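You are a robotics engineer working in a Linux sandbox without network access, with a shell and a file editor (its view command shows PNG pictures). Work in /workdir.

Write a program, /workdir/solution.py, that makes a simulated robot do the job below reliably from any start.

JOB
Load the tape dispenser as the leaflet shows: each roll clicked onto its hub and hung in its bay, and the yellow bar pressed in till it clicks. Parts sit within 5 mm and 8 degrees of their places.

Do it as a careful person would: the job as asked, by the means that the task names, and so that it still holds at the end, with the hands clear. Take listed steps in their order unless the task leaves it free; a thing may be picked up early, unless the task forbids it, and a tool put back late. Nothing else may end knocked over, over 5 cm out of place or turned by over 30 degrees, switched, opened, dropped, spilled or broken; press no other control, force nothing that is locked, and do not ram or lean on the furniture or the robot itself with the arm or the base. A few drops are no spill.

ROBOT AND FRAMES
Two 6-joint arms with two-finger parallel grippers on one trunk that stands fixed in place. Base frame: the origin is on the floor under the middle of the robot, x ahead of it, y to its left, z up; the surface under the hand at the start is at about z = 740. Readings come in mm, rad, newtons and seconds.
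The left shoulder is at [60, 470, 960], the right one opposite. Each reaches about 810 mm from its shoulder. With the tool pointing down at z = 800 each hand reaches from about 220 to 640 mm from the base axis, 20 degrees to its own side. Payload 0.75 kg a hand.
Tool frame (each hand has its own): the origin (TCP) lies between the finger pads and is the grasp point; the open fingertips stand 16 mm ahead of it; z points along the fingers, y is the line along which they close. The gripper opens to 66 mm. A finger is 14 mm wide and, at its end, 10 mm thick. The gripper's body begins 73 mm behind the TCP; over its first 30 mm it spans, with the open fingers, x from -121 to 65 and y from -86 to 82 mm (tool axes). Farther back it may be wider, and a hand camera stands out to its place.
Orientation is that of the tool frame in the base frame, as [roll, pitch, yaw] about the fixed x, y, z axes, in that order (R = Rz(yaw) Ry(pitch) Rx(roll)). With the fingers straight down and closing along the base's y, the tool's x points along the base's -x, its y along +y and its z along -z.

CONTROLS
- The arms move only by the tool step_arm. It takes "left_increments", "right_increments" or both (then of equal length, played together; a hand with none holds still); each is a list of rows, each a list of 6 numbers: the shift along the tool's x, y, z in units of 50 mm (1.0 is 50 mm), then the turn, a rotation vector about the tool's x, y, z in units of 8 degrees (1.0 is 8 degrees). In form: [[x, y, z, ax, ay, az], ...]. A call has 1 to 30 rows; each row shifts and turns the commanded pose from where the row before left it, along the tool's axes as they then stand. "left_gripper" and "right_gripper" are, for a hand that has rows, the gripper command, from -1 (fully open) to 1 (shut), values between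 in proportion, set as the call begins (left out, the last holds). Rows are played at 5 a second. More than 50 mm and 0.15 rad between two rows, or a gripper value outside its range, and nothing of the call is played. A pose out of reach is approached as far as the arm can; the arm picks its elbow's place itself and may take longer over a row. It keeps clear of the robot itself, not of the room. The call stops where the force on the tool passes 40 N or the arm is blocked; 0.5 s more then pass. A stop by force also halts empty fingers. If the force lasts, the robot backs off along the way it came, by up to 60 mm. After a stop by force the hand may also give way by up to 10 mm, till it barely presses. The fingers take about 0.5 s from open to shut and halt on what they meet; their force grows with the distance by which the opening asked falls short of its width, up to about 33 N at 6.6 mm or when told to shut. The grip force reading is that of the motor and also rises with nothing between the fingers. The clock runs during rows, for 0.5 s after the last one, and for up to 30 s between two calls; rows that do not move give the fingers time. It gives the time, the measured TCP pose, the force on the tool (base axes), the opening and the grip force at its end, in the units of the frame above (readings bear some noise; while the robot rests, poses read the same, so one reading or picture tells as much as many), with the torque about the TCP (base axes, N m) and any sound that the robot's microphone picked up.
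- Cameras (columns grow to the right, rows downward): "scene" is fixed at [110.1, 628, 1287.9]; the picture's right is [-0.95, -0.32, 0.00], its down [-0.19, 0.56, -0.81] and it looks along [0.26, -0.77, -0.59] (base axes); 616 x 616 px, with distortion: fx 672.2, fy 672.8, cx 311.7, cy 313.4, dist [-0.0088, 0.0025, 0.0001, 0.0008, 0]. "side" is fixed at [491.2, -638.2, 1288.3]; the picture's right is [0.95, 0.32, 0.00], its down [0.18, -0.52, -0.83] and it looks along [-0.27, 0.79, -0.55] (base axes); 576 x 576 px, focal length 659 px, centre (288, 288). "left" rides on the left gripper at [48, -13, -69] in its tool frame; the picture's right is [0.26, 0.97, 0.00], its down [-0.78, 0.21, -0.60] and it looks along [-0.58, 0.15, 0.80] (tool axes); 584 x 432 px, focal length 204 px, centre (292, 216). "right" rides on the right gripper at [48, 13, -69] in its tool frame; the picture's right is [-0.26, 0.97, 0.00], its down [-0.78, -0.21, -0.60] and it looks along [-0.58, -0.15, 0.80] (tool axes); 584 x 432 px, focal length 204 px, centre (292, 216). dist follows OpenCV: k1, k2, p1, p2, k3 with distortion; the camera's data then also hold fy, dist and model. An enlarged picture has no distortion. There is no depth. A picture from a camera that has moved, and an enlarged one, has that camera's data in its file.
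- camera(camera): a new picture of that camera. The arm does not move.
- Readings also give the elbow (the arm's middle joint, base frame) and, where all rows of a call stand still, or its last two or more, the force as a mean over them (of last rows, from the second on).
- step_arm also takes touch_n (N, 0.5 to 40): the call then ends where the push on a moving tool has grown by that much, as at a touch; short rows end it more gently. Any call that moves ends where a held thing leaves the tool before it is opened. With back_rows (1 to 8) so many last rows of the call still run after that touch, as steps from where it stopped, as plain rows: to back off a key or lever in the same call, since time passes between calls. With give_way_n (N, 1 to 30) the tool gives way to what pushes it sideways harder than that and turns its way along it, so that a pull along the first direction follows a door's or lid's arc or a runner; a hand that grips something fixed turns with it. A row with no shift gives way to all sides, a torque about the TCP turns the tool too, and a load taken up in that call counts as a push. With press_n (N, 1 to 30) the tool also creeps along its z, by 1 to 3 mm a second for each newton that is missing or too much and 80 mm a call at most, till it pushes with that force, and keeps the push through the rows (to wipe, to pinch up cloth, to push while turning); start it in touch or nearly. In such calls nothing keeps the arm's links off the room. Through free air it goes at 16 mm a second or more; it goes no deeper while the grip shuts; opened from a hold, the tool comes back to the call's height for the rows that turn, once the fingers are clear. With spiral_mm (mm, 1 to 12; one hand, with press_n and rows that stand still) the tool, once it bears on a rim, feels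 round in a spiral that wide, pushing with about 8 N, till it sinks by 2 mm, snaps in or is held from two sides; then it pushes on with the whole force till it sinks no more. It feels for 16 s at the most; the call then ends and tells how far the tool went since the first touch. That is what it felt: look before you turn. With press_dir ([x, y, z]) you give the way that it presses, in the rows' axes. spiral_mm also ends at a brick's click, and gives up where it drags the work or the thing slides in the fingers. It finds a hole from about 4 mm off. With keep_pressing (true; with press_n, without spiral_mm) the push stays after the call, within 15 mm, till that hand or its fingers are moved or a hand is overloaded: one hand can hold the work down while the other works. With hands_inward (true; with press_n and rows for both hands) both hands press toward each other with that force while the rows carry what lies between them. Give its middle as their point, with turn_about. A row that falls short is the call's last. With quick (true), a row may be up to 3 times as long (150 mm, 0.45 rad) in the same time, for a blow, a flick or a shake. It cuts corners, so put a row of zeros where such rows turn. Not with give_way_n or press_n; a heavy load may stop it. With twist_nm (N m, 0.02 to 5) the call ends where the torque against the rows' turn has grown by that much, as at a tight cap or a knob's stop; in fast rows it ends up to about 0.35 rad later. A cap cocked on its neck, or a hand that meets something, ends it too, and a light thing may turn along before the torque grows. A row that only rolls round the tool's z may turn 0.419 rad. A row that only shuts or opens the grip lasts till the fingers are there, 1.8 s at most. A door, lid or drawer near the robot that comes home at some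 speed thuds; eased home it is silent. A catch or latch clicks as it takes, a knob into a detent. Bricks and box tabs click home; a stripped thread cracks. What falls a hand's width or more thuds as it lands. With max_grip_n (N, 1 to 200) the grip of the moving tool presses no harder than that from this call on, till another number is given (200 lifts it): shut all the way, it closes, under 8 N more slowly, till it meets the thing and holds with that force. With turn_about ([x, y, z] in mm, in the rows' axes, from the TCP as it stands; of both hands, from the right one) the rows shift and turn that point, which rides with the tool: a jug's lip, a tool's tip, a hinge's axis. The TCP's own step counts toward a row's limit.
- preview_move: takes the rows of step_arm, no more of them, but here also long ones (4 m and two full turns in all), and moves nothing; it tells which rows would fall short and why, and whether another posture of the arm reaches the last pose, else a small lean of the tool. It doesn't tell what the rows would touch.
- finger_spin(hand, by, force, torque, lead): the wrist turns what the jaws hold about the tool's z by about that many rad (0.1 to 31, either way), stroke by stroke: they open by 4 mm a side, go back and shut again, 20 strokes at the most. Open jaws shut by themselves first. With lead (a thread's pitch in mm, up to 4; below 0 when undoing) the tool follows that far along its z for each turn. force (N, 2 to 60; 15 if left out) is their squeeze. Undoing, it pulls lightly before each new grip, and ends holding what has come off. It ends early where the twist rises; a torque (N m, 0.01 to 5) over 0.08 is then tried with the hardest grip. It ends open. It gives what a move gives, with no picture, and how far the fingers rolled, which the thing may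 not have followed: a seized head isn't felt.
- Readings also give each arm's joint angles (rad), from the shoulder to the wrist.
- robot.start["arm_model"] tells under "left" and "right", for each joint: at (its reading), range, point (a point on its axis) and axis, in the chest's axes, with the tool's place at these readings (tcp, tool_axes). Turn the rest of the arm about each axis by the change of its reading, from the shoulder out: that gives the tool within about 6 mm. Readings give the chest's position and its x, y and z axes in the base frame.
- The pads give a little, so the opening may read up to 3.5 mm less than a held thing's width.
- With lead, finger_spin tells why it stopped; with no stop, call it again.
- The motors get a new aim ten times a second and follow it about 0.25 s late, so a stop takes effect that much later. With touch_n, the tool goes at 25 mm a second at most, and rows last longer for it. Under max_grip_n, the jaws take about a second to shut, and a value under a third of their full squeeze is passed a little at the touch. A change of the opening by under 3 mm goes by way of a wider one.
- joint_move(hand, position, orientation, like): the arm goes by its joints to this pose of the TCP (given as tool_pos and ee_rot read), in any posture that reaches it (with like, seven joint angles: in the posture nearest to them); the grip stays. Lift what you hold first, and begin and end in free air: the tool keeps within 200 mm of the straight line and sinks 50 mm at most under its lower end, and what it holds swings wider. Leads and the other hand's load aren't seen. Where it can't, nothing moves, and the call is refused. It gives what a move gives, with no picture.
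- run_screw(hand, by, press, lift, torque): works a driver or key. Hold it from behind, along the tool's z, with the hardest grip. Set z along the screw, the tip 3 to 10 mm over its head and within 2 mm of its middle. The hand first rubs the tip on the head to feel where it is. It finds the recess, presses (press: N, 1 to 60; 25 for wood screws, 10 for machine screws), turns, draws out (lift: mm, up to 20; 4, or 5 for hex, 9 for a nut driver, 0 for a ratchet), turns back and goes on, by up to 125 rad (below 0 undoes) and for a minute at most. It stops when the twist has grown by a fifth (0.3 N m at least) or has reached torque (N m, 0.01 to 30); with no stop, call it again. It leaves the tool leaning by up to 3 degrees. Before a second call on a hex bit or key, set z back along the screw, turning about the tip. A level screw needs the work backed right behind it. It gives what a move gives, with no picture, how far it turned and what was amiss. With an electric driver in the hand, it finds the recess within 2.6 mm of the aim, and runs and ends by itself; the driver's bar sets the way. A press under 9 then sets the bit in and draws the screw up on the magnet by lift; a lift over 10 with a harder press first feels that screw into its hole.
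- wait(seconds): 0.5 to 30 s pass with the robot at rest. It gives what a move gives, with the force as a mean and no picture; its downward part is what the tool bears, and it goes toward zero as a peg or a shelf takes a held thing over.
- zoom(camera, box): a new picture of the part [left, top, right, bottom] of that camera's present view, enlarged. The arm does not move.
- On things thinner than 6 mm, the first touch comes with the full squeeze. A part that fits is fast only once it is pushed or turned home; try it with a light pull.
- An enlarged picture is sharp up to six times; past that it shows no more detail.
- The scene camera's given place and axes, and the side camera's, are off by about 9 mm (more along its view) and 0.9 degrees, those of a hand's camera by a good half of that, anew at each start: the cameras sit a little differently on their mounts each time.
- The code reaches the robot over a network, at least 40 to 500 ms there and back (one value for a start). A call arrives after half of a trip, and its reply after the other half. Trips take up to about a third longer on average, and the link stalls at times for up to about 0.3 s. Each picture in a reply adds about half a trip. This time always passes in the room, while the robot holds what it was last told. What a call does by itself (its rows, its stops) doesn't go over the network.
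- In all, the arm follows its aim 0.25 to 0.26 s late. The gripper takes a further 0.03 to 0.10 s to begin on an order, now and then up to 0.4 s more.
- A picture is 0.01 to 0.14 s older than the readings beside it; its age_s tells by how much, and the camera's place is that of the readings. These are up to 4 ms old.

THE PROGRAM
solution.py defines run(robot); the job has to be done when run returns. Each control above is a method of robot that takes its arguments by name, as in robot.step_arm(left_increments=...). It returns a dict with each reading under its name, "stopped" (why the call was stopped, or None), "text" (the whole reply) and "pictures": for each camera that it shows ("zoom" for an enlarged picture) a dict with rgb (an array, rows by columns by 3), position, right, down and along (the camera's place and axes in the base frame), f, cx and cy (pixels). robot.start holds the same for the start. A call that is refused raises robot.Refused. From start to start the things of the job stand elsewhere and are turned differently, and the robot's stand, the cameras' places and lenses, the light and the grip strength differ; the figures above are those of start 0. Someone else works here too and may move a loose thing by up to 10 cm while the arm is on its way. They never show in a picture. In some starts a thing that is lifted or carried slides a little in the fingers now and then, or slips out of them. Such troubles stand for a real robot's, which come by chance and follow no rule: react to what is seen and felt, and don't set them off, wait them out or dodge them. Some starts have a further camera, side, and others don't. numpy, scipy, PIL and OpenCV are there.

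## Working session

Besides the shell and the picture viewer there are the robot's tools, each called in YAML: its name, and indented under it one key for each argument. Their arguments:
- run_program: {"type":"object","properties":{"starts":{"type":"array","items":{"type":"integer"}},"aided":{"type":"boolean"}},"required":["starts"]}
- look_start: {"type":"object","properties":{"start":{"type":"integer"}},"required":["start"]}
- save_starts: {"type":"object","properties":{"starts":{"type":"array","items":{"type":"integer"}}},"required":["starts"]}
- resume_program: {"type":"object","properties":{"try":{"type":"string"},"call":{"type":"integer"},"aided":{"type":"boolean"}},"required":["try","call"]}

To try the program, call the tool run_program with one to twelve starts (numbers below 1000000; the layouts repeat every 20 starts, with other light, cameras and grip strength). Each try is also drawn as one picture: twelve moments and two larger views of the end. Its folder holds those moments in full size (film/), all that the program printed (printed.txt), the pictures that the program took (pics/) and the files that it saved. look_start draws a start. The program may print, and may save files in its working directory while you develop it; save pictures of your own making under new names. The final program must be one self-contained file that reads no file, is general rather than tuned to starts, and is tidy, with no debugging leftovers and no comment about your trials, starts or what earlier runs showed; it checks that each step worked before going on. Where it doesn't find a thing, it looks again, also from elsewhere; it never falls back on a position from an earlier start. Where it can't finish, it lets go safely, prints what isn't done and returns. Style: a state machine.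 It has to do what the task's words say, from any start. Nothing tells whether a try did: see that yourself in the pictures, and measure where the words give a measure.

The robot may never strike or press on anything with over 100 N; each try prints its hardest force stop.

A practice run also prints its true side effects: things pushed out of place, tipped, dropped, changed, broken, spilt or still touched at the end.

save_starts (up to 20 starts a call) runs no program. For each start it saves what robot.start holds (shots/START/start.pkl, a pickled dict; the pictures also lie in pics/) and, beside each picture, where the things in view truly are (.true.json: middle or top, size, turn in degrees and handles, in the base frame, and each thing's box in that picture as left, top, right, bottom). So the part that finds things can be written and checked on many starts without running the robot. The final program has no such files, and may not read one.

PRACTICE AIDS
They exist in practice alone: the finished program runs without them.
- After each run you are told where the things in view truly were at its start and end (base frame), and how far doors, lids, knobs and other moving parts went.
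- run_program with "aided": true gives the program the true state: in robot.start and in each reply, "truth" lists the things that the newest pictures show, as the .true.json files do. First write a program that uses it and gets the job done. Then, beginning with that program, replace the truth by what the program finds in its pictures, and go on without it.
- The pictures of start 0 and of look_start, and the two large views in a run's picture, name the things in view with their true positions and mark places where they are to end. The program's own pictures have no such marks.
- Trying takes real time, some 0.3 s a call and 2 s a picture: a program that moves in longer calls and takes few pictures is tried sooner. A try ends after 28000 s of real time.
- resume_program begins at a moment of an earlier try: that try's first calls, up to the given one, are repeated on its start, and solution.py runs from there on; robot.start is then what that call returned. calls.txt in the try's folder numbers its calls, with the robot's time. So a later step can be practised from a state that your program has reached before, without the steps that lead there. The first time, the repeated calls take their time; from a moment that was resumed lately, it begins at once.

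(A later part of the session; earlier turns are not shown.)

```bash
cd /workdir && ls && ls runs | tail -5 && cat runs/015_start0/log.txt | tail -150 && wc -l src/*
```

```text
dev
pics
runs
shots
solution.py
src
start0
tools
011_start0
012_start0
013_start0
014_start0
015_start0
49   is white roll None [329.6 182.6 752. ] [0.  0.  0.1] truth ([328.0, 180.0, 752.0], -80.0, 0)
49   is narrow hub None [466.6 147.7 793.1] [ 0.  -0.  -0.1] truth ([465.0, 150.0, 793.0], -90.0, 0)
49   is kraft roll None [ 323.9 -153.5  758. ] [-0.   0.  -0.1] truth ([331.0, -156.0, 758.0], -79.0, 0)
49   is wide hub None [ 458.5 -131.4  799.1] [-0. -0.  0.] truth ([465.0, -130.0, 799.0], -90.0, 0)
49 STATE review
49   cpu 0 
49   is dispenser None [369.7   8.3 785. ] [ -0.1  -0.  -86.5] truth ([373.0, 8.0, 785.0], -85.0, 0)
49   is bar None [306.1   4.4 805.2] [-0.4  0.5 93.5] truth ([309.0, 2.0, 807.0], -85.0, 0)
49   is white roll None [329.6 182.6 752. ] [0.  0.  0.1] truth ([328.0, 180.0, 752.0], -80.0, 0)
49   is narrow hub None [466.6 147.7 793.1] [ 0.  -0.  -0.1] truth ([465.0, 150.0, 793.0], -90.0, 0)
49   is kraft roll None [ 323.9 -153.5  758. ] [-0.   0.  -0.1] truth ([331.0, -156.0, 758.0], -79.0, 0)
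49   is wide hub None [ 458.5 -131.4  799.1] [-0. -0.  0.] truth ([465.0, -130.0, 799.0], -90.0, 0)
49 STATE pick_roll
50    grip l 29.0 -> 29.1
52    travel l 2 calls [-0.93, 0.36, 1.86, 0.04, 0.94, -0.05] miss [-0.1 -5.  -1.1  1.3 -2.4  0. ] tool [298.6 151.9 842.2]
53   track l white roll True e0.84 c0.63 sh0.90 su2 [-2.5 -1.4 -1.1 -0.1  0.4 -0.2] sd [0.  0.  0.1 0.1 0.1 0.4]
54     step l [ -1.   -0.  -15.5] miss [ 1.1 -0.7  0.7 -0.2 -0.2  0.1] F [ 0.7 -1.6  2.5] 29.1
55     step l [ -2.1   0.7 -16.2] miss [ 0.1 -0.5 -0.3  0.1  0.2  0.1] F [1.5 0.3 2.6] 29.1
56     step l [ -1.1   0.5 -15.3] miss [ 0.4  0.   0.3 -0.1 -0.1  0.1] F [ 1.4 -0.7  1.7] 29.1
57   track l white roll True e0.86 c0.69 sh0.76 su0 [-0.2  0.1  0.2  0.   0.1  0.2] sd [0.  0.  0.1 0.1 0.1 0.4]
58     step l [ -0.3   0.1 -13.1] miss [ 0.2 -0.5  0.1 -0.1 -0.1 -0.1] F [ 0.7 -0.1  1.8] 29.1
59     step l [ -0.5   0.5 -13.2] miss [ 0.3 -0.5  0.1 -0.2 -0.1 -0.1] F [ 0.5 -0.9  1.5] 29.1
60    grip l 0 -> 10.3
61     step l [ 0.   0.  18.1] miss [-0.2  0.7 -1.   0.2  0.1 -0.1] F [-0.4 -0.1 -5.4] 10.3
62     step l [ 0.2 -0.7 19.1] miss [-0.8  0.4  0.1  0.1  0.3  0.2] F [-0.3  1.1 -4.5] 10.3
63     step l [ 0.8 -0.4 18. ] miss [-0.8  0.9 -0.7  0.   0.2  0.2] F [-0.4  0.3 -4.7] 10.3
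64     step l [ 0.8 -0.9 18.8] miss [ 0.2  0.1 -0.2 -0.   0.   0.1] F [-0.7  1.5 -4.3] 10.3
64   cpu 9 
64   is dispenser None [369.6   8.1 785. ] [ -0.1  -0.  -86.4] truth ([373.0, 8.0, 785.0], -85.0, 0)
64   is bar None [306.    4.  805.3] [-0.4  0.5 93.6] truth ([309.0, 2.0, 807.0], -85.0, 0)
64   is white roll left [328.7 182.5 824. ] [  -0.1   -0.1 -141.5] truth ([329.0, 178.0, 825.0], -84.0, 0)
64   is narrow hub None [466.2 147.7 793.1] [ 0.  -0.  -0.1] truth ([465.0, 150.0, 793.0], -90.0, 0)
64   is kraft roll None [ 324.3 -153.9  758. ] [-0.   0.  -0.1] truth ([331.0, -156.0, 758.0], -79.0, 0)
64   is wide hub None [ 458.8 -131.4  799.1] [-0. -0.  0.] truth ([465.0, -130.0, 799.0], -90.0, 0)
64 STATE set_roll
65   track l white roll True e0.81 c0.77 sh0.54 su2 [ 0.2  3.6  0.4  0.   0.  -0. ] sd [0.1 0.  0.1 0.1 0.1 0.5]
68    travel l 3 calls [-0.76, 0.65, 1.16, 0.03, 1.36, -0.01] miss [-2.8  4.  -1.6  1.8  6.8 -0.3] tool [434.8 116.3 892.4]
69   track l narrow hub True e0.76 c0.94 sh0.50 su2 [-0.6  0.3  0.2  0.1  0.5 -0. ] sd [0.1 0.1 0.2 0.2 0.2 1.3]
69   track l white roll True e0.82 c0.73 sh0.54 su0 [-0.  0. -0.  0. -0.  0.] sd [0.1 0.  0.1 0.1 0.1 0.4]
70     step l [  1.    0.2 -15. ] miss [-0.6 -0.6  0.4  0.1  0.1 -0.2] F [ 0.5 -1.3  1.5] 10.3
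71     step l [  1.6   0.8 -15.4] miss [-0.8 -0.3 -0.   0.1 -0.2 -0.2] F [-1.2 -0.5  1.6] 10.3
72   track l narrow hub True e0.80 c0.83 sh0.39 su13 [ 0.4 -1.3  1.5  0.1  0.2 -0.1] sd [0.1 0.2 0.2 0.2 0.2 1.2]
72   track l white roll True e0.82 c0.66 sh0.54 su0 [ 0.  0. -0.  0. -0.  0.] sd [0.1 0.  0.1 0.1 0.1 0.4]
73     step l [  1.5  -1.  -18.5] miss [ 0.8  0.2  0.5 -0.  -0.1  0.1] F [ 1.2 -1.5  1.1] 10.3
74     step l [-0.8 -0.2 -5.5] miss [ 0.4  0.5 -0.2  0.1 -0.1 -0. ] F [ 1.8 -0.7  1.7] 10.3
75     step l [-0.4 -0.5 -3.2] miss [-1.1  0.9 -1.7  0.4  0.4 -0. ] F [-1.3  1.2  1. ] 10.3
76     step l [ 1.1 -0.9 -1.6] miss [-0.1 -0.4  1.4 -0.   0.1 -0. ] F [-1.7 -0.3  0.4] 10.3
77     step l [ 0.1  0.4 -4.7] miss [ 0.1  0.3  0.2  0.1  0.1 -0. ] F [ 1.2 -2.   1.4] 10.3
78     step l [-0.1 -0.3 -3.6] miss [-0.2  0.  -0.4  0.1  0.1 -0.1] F [ 1.4 -1.4  1.7] 10.3
79    grip l 23.3 -> 23.8
80     step l [ 0.   0.  17.3] miss [-0.5  1.1 -4.8  0.4  0.3 -0. ] F [-0.3  0.  -2.9] 23.8
81     step l [ 0.5 -1.1 22. ] miss [ 0.1  0.4 -1.7  0.2  0.1  0.1] F [ 0.5  0.6 -4.2] 23.8
82     step l [-0.1 -0.4 19. ] miss [-0.4  1.   0.6 -0.  -0.1  0.2] F [-0.5  0.1 -3.9] 23.8
83     step l [ 0.4 -1.  16.7] miss [ 0.4  0.3  0.3  0.1 -0.1  0.1] F [-0.2  0.2 -2.9] 23.8
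84   track l white roll True e0.86 c0.47 sh0.73 su0 [ 0.4  0.  -3.2 -0.3 -0.1  0.1] sd [0.1 0.1 0.1 0.2 0.1 0.6]
84   cpu 8 
84   is dispenser None [369.6   7.9 785. ] [ -0.1  -0.  -86.4] truth ([373.0, 8.0, 785.0], -85.0, 0)
84   is bar None [306.    3.8 805.3] [-0.4  0.5 93.6] truth ([309.0, 2.0, 807.0], -85.0, 0)
84   is white roll None [466.4 147.6 794.1] [-0.3 -0.1 -0.1] truth ([466.0, 149.0, 796.0], -76.0, 0)
84   is narrow hub None [466.1 147.5 793.1] [ 0.   0.  -0.1] truth ([466.0, 149.0, 793.0], -91.0, 0)
84   is kraft roll None [ 324.4 -154.   758. ] [-0.   0.  -0.1] truth ([331.0, -156.0, 758.0], -79.0, 0)
84   is wide hub None [ 458.9 -131.5  799.1] [-0. -0.  0.] truth ([465.0, -130.0, 799.0], -90.0, 0)
84 STATE press_roll
85    grip l 66.0 -> 65.9
87    travel l 2 calls [-0.67, 0.57, 1.29, 0.03, 1.3, 0.01] miss [ 6.2 -1.9  0.9 -1.7  0.2 -3.7] tool [450.5 164.2 892.7]
88   track l white roll True e0.87 c0.49 sh0.81 su1 [-0.6  0.2 -0.1  0.2  0.1 -0.1] sd [0.  0.  0.1 0.1 0.1 0.4]
89     step l [ -0.7  -0.7 -16.9] miss [-0.   0.6 -0.5  0.  -0.1 -0.1] F [ 2.2 -1.7  1.8] 65.9
90     step l [ -0.7  -1.3 -16.5] miss [ 0.1 -1.   0.5 -0.1  0.   0. ] F [ 1.5 -0.6  2.1] 65.9
91     step l [ -0.8   0.3 -17.4] miss [ 0.4  0.2  1.4 -0.1 -0.2 -0.2] F [ 1.  -0.8  2.7] 65.9
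92   track l white roll True e0.85 c0.44 sh0.73 su1 [-0.6  0.2  0.9  0.  -0.   0. ] sd [0.  0.  0.1 0.1 0.1 0.4]
93     step l [-0.4 -0.  -8.5] miss [ 0.5 -0.2 -0.   0.  -0.1 -0.2] F [ 1.9 -0.6  2.1] 65.9
94     step l [-0.9  0.2 -8.5] miss [ 0.5 -0.5  0.3 -0.   0.1  0.1] F [ 1.7 -0.5  1.6] 65.9
95     step l [-0.5  0.5 -5.3] miss [ 0.1 -0.1  0.8 -0.  -0.1 -0.1] F [ 2.2 -1.1  2.1] 65.9
96   ! step_arm None ['heard: snap']
96     press [448.6 162.  820.8] F [-4.3  2.5  6.8]
97     press [448.7 161.9 820.9] F [ 0.6 -0.2 -0.8]
98     step l [ 0.  0. 18.] miss [ 0.6 -0.5 -0.7 -0.   0.  -0. ] F [ 0.9 -1.3 -3.6] 65.9
99     step l [-0.6  0.5 18.7] miss [ 0.9  0.3  0.7 -0.  -0.3 -0.1] F [ 1.8 -1.6 -3.7] 65.9
100     step l [-0.9 -0.3 17.3] miss [ 0.5  0.5 -0.6  0.1 -0.1  0.3] F [-0.7  0.6 -3.4] 65.9
101     step l [-0.5 -0.5 18.5] miss [ 0.3  0.9 -0.2  0.2 -0.   0.1] F [ 0.5 -0.5 -3.3] 65.9
102   track l white roll True e0.87 c0.49 sh0.81 su6 [-0.7  0.1 -1.8  0.1  0.1 -0.1] sd [0.  0.  0.1 0.1 0.1 0.4]
102   cpu 8 
102   is dispenser None [369.7   7.8 785. ] [ -0.1  -0.  -86.4] truth ([373.0, 8.0, 785.0], -85.0, 0)
102   is bar None [306.1   3.7 805.4] [-0.4  0.5 93.6] truth ([309.0, 2.0, 807.0], -85.0, 0)
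102   is white reel None [466.2 147.4 793.1] [ 0.   0.  -0.1] truth ([465.0, 149.0, 793.0], -91.0, 0)
102   is kraft roll None [ 324.4 -154.1  758. ] [-0.   0.  -0.1] truth ([331.0, -156.0, 758.0], -79.0, 0)
102   is wide hub None [ 459.  -131.6  799.1] [-0. -0.  0.] truth ([465.0, -130.0, 799.0], -90.0, 0)
102 STATE lift_reel
103    grip l 30.0 -> 30.1
105    travel l 2 calls [-0.67, 0.67, 1.12, 0.03, 1.38, -0.02] miss [-0.6  4.4 -5.5 -3.6  4.3  2.8] tool [468.4 144.4 892.4]
106   track l white reel True e0.78 c0.51 sh0.94 su1 [ 0.6 -0.3  0.2 -0.2 -0.1 -0.2] sd [0.1 0.1 0.1 0.1 0.1 0.5]
107     step l [  0.3   0.4 -14.4] miss [-0.4  0.1  0.8  0.   0.  -0. ] F [ 1.  -1.1  2.4] 30.1
108     step l [  0.7   0.3 -15.2] miss [-0.6 -0.4  0.3  0.1  0.   0. ] F [ 1.2 -0.7  1.3] 30.1
109     step l [  0.9   0.8 -14.7] miss [-0.2 -0.8  0.2  0.2  0.1 -0. ] F [1.2 0.  2.6] 30.1
110   track l white reel True e0.76 c0.53 sh0.79 su1 [-0.4 -0.1  0.1 -0.1 -0.1 -0. ] sd [0.1 0.1 0.1 0.1 0.1 0.5]
111     step l [ -0.1   0.4 -13.1] miss [-0.3  0.4 -0.5  0.1  0.1  0. ] F [ 1.2 -2.   2.3] 30.1
112     step l [  0.2   0.  -12.6] miss [-0.3 -0.1  0.7 -0.1  0.3 -0.2] F [ 0.7 -1.6  2.7] 30.1
113    grip l 0 -> 10.6
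114     step l [ 0.   0.  17.3] miss [-1.1  0.8 -3.1  0.2  0.2 -0. ] F [ 0.2  1.1 -4.3] 10.6
115     step l [ 1.1 -0.8 20.4] miss [-0.3 -0.  -2.1  0.1  0.2 -0. ] F [ 1.6 -1.2 -4.5] 10.6
116     step l [ 0.3  0.  19.4] miss [-0.2  0.1 -0.4  0.   0.1 -0. ] F [-0.2  0.4 -4.1] 10.6
117     step l [ 0.2 -0.1 17.7] miss [-0.1 -0.3 -0.2 -0.   0.1 -0. ] F [ 0.1  0.2 -4.2] 10.6
117   cpu 6 
117   is dispenser None [369.6   7.7 785. ] [ -0.1   0.  -86.4] truth ([373.0, 8.0, 785.0], -85.0, 0)
117   is bar None [306.    3.6 805.4] [-0.4  0.5 93.6] truth ([309.0, 2.0, 807.0], -85.0, 0)
117   is white reel left [465.9 147.1 862.2] [ -0.4   0.2 -38. ] truth ([465.0, 150.0, 862.0], -91.0, 0)
117   is kraft roll None [ 324.3 -154.2  758. ] [-0.   0.  -0.1] truth ([331.0, -156.0, 758.0], -79.0, 0)
117   is wide hub None [ 458.8 -131.7  799.1] [-0. -0.  0.] truth ([465.0, -130.0, 799.0], -90.0, 0)
117 STATE hand_over
118   track l white reel True e0.80 c0.64 sh0.51 su0 [-0.2  0.2 -0.3  0.2 -0.  -0. ] sd [0.1 0.1 0.1 0.2 0.2 0.6]
120    travel l 2 calls [-0.72, 0.53, 1.15, 0.01, 1.56, -0.21] miss [-4.4 -3.9  4.1 -0.5  0.   1.7] tool [421.7 148.7 958.7]
121   track l white reel True e0.80 c0.64 sh0.50 su0 [ 0.  -0.   0.  -0.1 -0.  -0. ] sd [0.1 0.1 0.1 0.2 0.2 0.5]
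122    grip r 43.0 -> 42.8
124    travel r 2 calls [1.06, 0.6, 1.91, 0.04, -0.94, -1.5] miss [0.6 2.1 1.7 4.  2.1 2. ] tool [352.8  46.9 926.6]
125   track r white reel False e0.70 c-0.23 sh0.93 su-1 [ 3.5 -2.1  1.7 -0.6  1.2 -0.4] sd [0.1 0.3 0.  0.1 0.1 3.5]
125 SETBACK hand_over the white reel is not where it was
125   cpu 14 
125   is dispenser None [369.6   7.7 785. ] [ -0.1   0.  -86.4] truth ([373.0, 8.0, 785.0], -85.0, 0)
125   is bar None [306.    3.6 805.4] [-0.4  0.5 93.6] truth ([309.0, 2.0, 807.0], -85.0, 0)
125   is white reel left [415.9 151.7 929.5] [ -0.2   4.2 -29.9] truth ([414.0, 153.0, 930.0], -83.0, 4)
125   is kraft roll None [ 324.3 -154.2  758. ] [-0.   0.  -0.1] truth ([331.0, -156.0, 758.0], -79.0, 0)
125   is wide hub None [ 458.8 -131.7  799.1] [-0. -0.  0.] truth ([465.0, -130.0, 799.0], -90.0, 0)
125 Traceback (most recent call last):
  File "solution.py", line 1515, in run
    patch(job); job.run()
                ~~~~~~~^^
  File "solution.py", line 1132, in run
    self.state = getattr(self, self.state)()
                 ~~~~~~~~~~~~~~~~~~~~~~~~~^^
  File "solution.py", line 1433, in <lambda>
    setattr(cls, name, lambda self, *a, **k: f(old, self, *a, **k))
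                                             ~^^^^^^^^^^^^^^^^^^^^
  File "solution.py", line 1502, in _
    try: return old(s)
                ~~~^^^
  File "solution.py", line 1374, in hand_over
    self.pick(taker, lambda *at: taking(*at, balls), reel, turn(2, how[-1]) @ bay.rim_grip(flip), bay.width + 1,
    ~~~~~~~~~^^^^^^^^^^^^^^^^^^^^^^^^^^^^^^^^^^^^^^^^^^^^^^^^^^^^^^^^^^^^^^^^^^^^^^^^^^^^^^^^^^^^^^^^^^^^^^^^^^^
              bay.rim_grip(flip), -take[:3, 2])
              ^^^^^^^^^^^^^^^^^^^^^^^^^^^^^^^^^
  File "solution.py", line 1179, in pick
    self.approach(arm, gap, goal, [thing], (26,), back)
    ~~~~~~~~~~~~~^^^^^^^^^^^^^^^^^^^^^^^^^^^^^^^^^^^^^^
  File "solution.py", line 1162, in approach
    self.see(arm, *things)
    ~~~~~~~~^^^^^^^^^^^^^^
  File "solution.py", line 1156, in see
    raise Setback('the %s is not where it was' % thing.name)
<run_path>.Setback: the white reel is not where it was

   87 src/10_geometry.py
  154 src/20_shapes.py
  191 src/30_vision.py
  209 src/40_arm.py
   96 src/50_eyes.py
  243 src/60_motion.py
  126 src/70_plans.py
  297 src/80_job.py
    2 src/90_run.py
 1405 total
```

```bash
cd /workdir && cat src/10_geometry.py src/20_shapes.py
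```

```text
"""Load the tape dispenser: press the bar in, click each roll onto its hub and hang it in its bay.

The hand cameras fit known shapes to their pictures. A Kalman filter turns these fits into the
places of the parts and the errors of the arms, and a state machine (class Job) does the work.
Lengths are in mm and angles in rad. A pose is a 4 x 4 matrix; a twist is a shift and a rotation vector.
"""
import itertools
import math

import cv2
import numpy as np
from scipy.spatial.distance import cdist

TABLE = 740.0
UP = np.array([0.0, 0.0, 1.0])
DOWN = np.diag([-1.0, 1.0, -1.0, 1.0])


# ---------------------------------------------------------------- poses

def move(x=0.0, y=0.0, z=0.0):
    pose = np.eye(4)
    pose[:3, 3] = x, y, z
    return pose


def turn(axis, angle):
    i, j = (axis + 1) % 3, (axis + 2) % 3
    pose = np.eye(4)
    pose[i, i] = pose[j, j] = math.cos(angle)
    pose[j, i] = math.sin(angle)
    pose[i, j] = -pose[j, i]
    return pose


def inv(pose):
    back = np.eye(4)
    back[:3, :3] = pose[:3, :3].T
    back[:3, 3] = -pose[:3, 3] @ pose[:3, :3]
    return back


def carry(pose, points):
    return np.asarray(points, float) @ pose[:3, :3].T + pose[:3, 3]


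def from_twist(twist):
    pose = move(*twist[:3])
    pose[:3, :3] = cv2.Rodrigues(np.array(twist[3:], float))[0]
    return pose


def to_twist(pose):
    spin = np.array([pose[2, 1] - pose[1, 2], pose[0, 2] - pose[2, 0], pose[1, 0] - pose[0, 1]]) / 2
    sine = math.sqrt(spin @ spin)
    angle = math.atan2(sine, (pose[0, 0] + pose[1, 1] + pose[2, 2] - 1) / 2)
    return np.concatenate([pose[:3, 3], spin * (angle / sine if sine > 1e-12 else 1.0)])


def from_angles(position, angles):
    return move(*position) @ turn(2, angles[2]) @ turn(1, angles[1]) @ turn(0, angles[0])


def to_angles(pose):
    return [math.atan2(pose[2, 1], pose[2, 2]), math.atan2(-pose[2, 0], math.hypot(pose[0, 0], pose[1, 0])),
            math.atan2(pose[1, 0], pose[0, 0])]


def norm(vectors):
    return np.sqrt(np.square(vectors).sum(-1))


def angle_between(a, b):
    return math.atan2(norm(np.cross(a, b)), np.dot(a, b))


def aligned(pose, axis, direction):
    """The pose, turned about its origin by the least that lays one of its axes along a direction."""
    spin = np.cross(pose[:3, axis], direction)
    spin *= angle_between(pose[:3, axis], direction) / max(norm(spin), 1e-12)
    return pose @ from_twist([0, 0, 0, *(spin @ pose[:3, :3])])


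def degrees(*angles):
    return [math.radians(angle) for angle in angles]


# ---------------------------------------------------------------- shapes

# Colours as (log red/green, log blue/green, log brightness) relative to the mat: mean and spread.
SLATE = (0.10, 0.19, -0.45), (0.07, 0.09, 0.7)
BLUE = (-0.27, 0.66, -0.1), (0.25, 0.22, 0.8)
RED = (1.2, 0.02, -0.3), (0.4, 0.15, 0.8)
WHITE = (0.2, 0.14, 0.7), (0.08, 0.08, 0.42)
KRAFT = (0.43, -0.25, 0.0), (0.1, 0.13, 0.7)
YELLOW = (0.37, -0.8, -0.1), (0.13, 0.42, 0.8)
BLACK = (0.19, 0.12, -1.3), (0.12, 0.12, 0.75)

POST_TOP, POST_Y, PEG_X, PEG_LENGTH = 63.5, -64.0, 40.0, 10.0
WALL_TOP, SEAT_Y, SEAT_Z = 90.0, 18.0, 72.0
STAND_TOP, FLANGE_LOW, FLANGE_HIGH = 25.0, 15.0, 16.0
BORE, AXLE = 38.0, 6.0
BAR_HEIGHT, BAR_WIDTH = 26.0, 18.0
FINGERTIP, PAD_X = 16.0, 3.3


def loft(rings, caps=True):
    """Corners and faces of the solid that joins a row of rings, each running counter-clockwise."""
    n, count = len(rings[0]), len(rings)
    faces = [[r * n + i, r * n + (i + 1) % n, (r + 1) * n + (i + 1) % n, (r + 1) * n + i]
             for r in range(count - 1) for i in range(n)]
    if caps:
        faces += [list(range(n))[::-1], list(range((count - 1) * n, count * n))]
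    return [corner for ring in rings for corner in ring], faces


def lathe(profile, caps=True):
    angles = np.arange(48) * math.pi / 24
    return loft([[(r * math.cos(a), r * math.sin(a), z) for a in angles] for r, z in profile], caps)


def rectangle(x0, x1, y0, y1, z):
    return [(x0, y0, z), (x1, y0, z), (x1, y1, z), (x0, y1, z)]


def rounded_box(x, y, z0, z1, r):
    def ring(inset, z):
        return [(sx * (x - r) + (r - inset) * math.cos(a + k * math.pi / 2),
                 sy * (y - r) + (r - inset) * math.sin(a + k * math.pi / 2), z)
                for k, (sx, sy) in enumerate([(1, 1), (-1, 1), (-1, -1), (1, -1)]) for a in degrees(0, 30, 60, 90)]
    arc = [(0.98 * r * (1 - math.sin(a)), r * (1 - math.cos(a))) for a in degrees(0, 22.5, 45, 67.5, 90)]
    return loft([ring(inset, z0 + rise) for inset, rise in arc] + [ring(inset, z1 - rise) for inset, rise in arc[::-1]])


class Shape:
    """A mesh with the edges that a camera can see, and boxes and tubes that bound it."""

    def __init__(self, solids, colours=(), marks=(), boxes=(), tubes=()):
        self.colours, self.boxes, self.tubes = tuple(colours), list(boxes), list(tubes)
        corners, faces = [], []
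        for solid_corners, solid_faces in solids:
            faces += [[i + len(corners) for i in face] for face in solid_faces]
            corners += solid_corners
        beside, triangles, normals = {}, [], []
        for face in faces:
            ring = np.array([corners[i] for i in face], float)
            normal = np.cross(ring, np.roll(ring, -1, 0)).sum(0)
            normal /= norm(normal) + 1e-12
            for pair in zip(face, face[1:] + face[:1]):
                beside.setdefault(tuple(sorted(pair)), []).append(normal)
            triangles += [(face[0], b, c) for b, c in zip(face[1:], face[2:])]
            normals += [normal] * (len(face) - 2)
        for mark in marks:
            for i in range(len(mark)):
                beside[len(corners) + i, len(corners) + (i + 1) % len(mark)] = [UP]
            corners += mark
        self.corners, self.triangles, self.normals = np.array(corners, float), np.array(triangles), np.array(normals)
        self.edges = np.array(list(beside))
        self.sides = np.array([(pair[0], pair[-1]) for pair in beside.values()])
        self.sharp = np.array([len(pair) == 1 or pair[0] @ pair[1] < 0.9 for pair in beside.values()])
        self.middle = (self.corners.min(0) + self.corners.max(0)) / 2
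        self.radius = norm(self.corners - self.middle).max()

    def hides(self, pose, points):
        """Which of these points, in a camera's frame, lie behind the shape at this pose."""
        corners, normals = carry(pose, self.corners), self.normals @ pose[:3, :3].T
        offsets = (normals * corners[self.triangles[:, 0]]).sum(1)
        front = offsets < 0
        a, b, c = corners[self.triangles[front].T]
        s0, s1, s2 = (points @ np.cross(u, v).T < 0 for u, v in ((a, b), (b, c), (c, a)))
        winding = (s0 & s1 & s2).astype(np.int8) - ~(s0 | s1 | s2)
        return (winding * (points @ normals[front].T - offsets[front] < -0.7)).sum(1) > 0

    def distance(self, points):
        """Signed distance of points, in the shape's frame, from its boxes and tubes."""
        gaps = [np.maximum(low - points, points - high) for low, high in np.array(self.boxes, float)]
        r, z = norm(points[:, :2]), points[:, 2]
        gaps += [np.stack([np.maximum(r0 - r, r - r1), np.maximum(z0 - z, z - z1)], 1) for r0, r1, z0, z1 in self.tubes]
        return np.min([norm(np.maximum(gap, 0)) + np.minimum(gap.max(1), 0) for gap in gaps], 0)


def dispenser_shape():
    """Origin under the base; the bar's post lies toward -y and the bays side by side along x."""
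    half = [(50, 16), (22, WALL_TOP), (13.5, WALL_TOP), (6.6, 79), (6.6, 69), (3, 66)]
    wall = [(SEAT_Y + y, z) for y, z in half] + [(SEAT_Y - y, z) for y, z in half[::-1]]
    solids = [rounded_box(66, 80, 0, 16, 4.7), loft([rectangle(-58, 58, -75, -53, z) for z in (16, POST_TOP)])]
    boxes = [((-66, -80, 0), (66, 80, 16)), ((-58, -75, 0), (58, -53, POST_TOP))]
    for x in (-55.75, -17.25, 5.25, 55.75):
        solids.append(loft([[(x + side, y, z) for y, z in wall] for side in (-4, 4)]))
    for y, z in ((23, WALL_TOP), (31, 75), (40, 55), (48, 33)):
        boxes.append(((-60, SEAT_Y - y, 0), (60, SEAT_Y + y, z)))
    sockets = [rectangle(x - 6.8, x + 6.8, POST_Y - 6.8, POST_Y + 6.8, POST_TOP) for x in (-PEG_X, PEG_X)]
    return Shape(solids, [SLATE], sockets, boxes)


def bar_shape():
    """Origin between the feet of the pegs, x along the bar."""
    pegs = [loft([rectangle(x - 5, x + 5, -5, 5, z) for z in (0, PEG_LENGTH)]) for x in (-PEG_X, PEG_X)]
    return Shape([rounded_box(58, BAR_WIDTH / 2, PEG_LENGTH, BAR_HEIGHT, 2)] + pegs, [YELLOW],
                 [rectangle(-55.4, 55.4, -7, 7, BAR_HEIGHT)], [((-58, -9, 0), (58, 9, BAR_HEIGHT))])


def roll_shape(radius, width, colour):
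    ring = lathe([(BORE, 0), (radius, 0), (radius, width), (BORE, width), (BORE, 0)], caps=False)
    return Shape([ring], [colour], tubes=[(BORE, radius, 0, width)])


def hub_shape(width, colours, radius=None):
    """Origin at the axle's end on the flange side; with a radius, the hub bears its roll."""
    top = FLANGE_HIGH + width
    outside = [(42.5, FLANGE_LOW), (42.5, FLANGE_HIGH), (37.4, FLANGE_HIGH)]
    if radius:
        outside[2:] = [(radius, FLANGE_HIGH), (radius, top), (BORE, top), (BORE, top - 3)]
    profile = [(AXLE, 0), (AXLE, FLANGE_LOW), *outside, (37.4, top - 3), (34, top + 1), (31, top + 1), (31, top - 1),
               (AXLE, top - 1), (AXLE, top + 14.5), (AXLE - 0.5, top + 15.5), (AXLE - 1.5, top + 16)]
    tubes = [(-99, radius or 42.5, FLANGE_LOW, top + 1), (-99, AXLE, 0, top + 16)]
    return Shape([lathe(profile)], colours, tubes=tubes)


def fingers_shape(opening):
    """The blades of the two fingers in the tool frame; only their outlines count."""
    rings = [[(-17.1, 4.1, -28), (17.7, 2.5, -28), (16.5, 21.6, -28), (-17.1, 18, -28)],
             rectangle(-1.8, 8.3, 0, 0.5, FINGERTIP)]
    shape = Shape([loft([[(x, side * (opening / 2 + y), z) for x, y, z in ring[::side]] for ring in rings])
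                   for side in (1, -1)], [BLACK])
    keep = shape.corners[shape.edges, 2].max(1) > 0
    shape.edges, shape.sides, shape.sharp = shape.edges[keep], shape.sides[keep], np.zeros(keep.sum(), bool)
    return shape


def hand_shape(opening):
    """A little more than the fingers and the gripper's body: all that may be in the way of a view."""
    levels = [(-75, -26, 22, 25), (-56, -30, 27, 24), (-44, -31, 30, 23), (-34, -26, 29, 22), (-26, -20, 19, 21),
              (17, -3, 9.5, 2)]
    solids = [loft([[(x, side * (opening / 2 + y), z) for x, y, z in rectangle(x0, x1, -0.8, thick, z)[::side]]
                    for z, x0, x1, thick in levels]) for side in (1, -1)]
    solids.append(loft([rectangle(-33, 33, -77, 77, z) for z in (-135, -73)]))
    solids.append(loft([rectangle(-115, -30, -25, 25, z) for z in (-140, -88)]))
    return Shape(solids)
```

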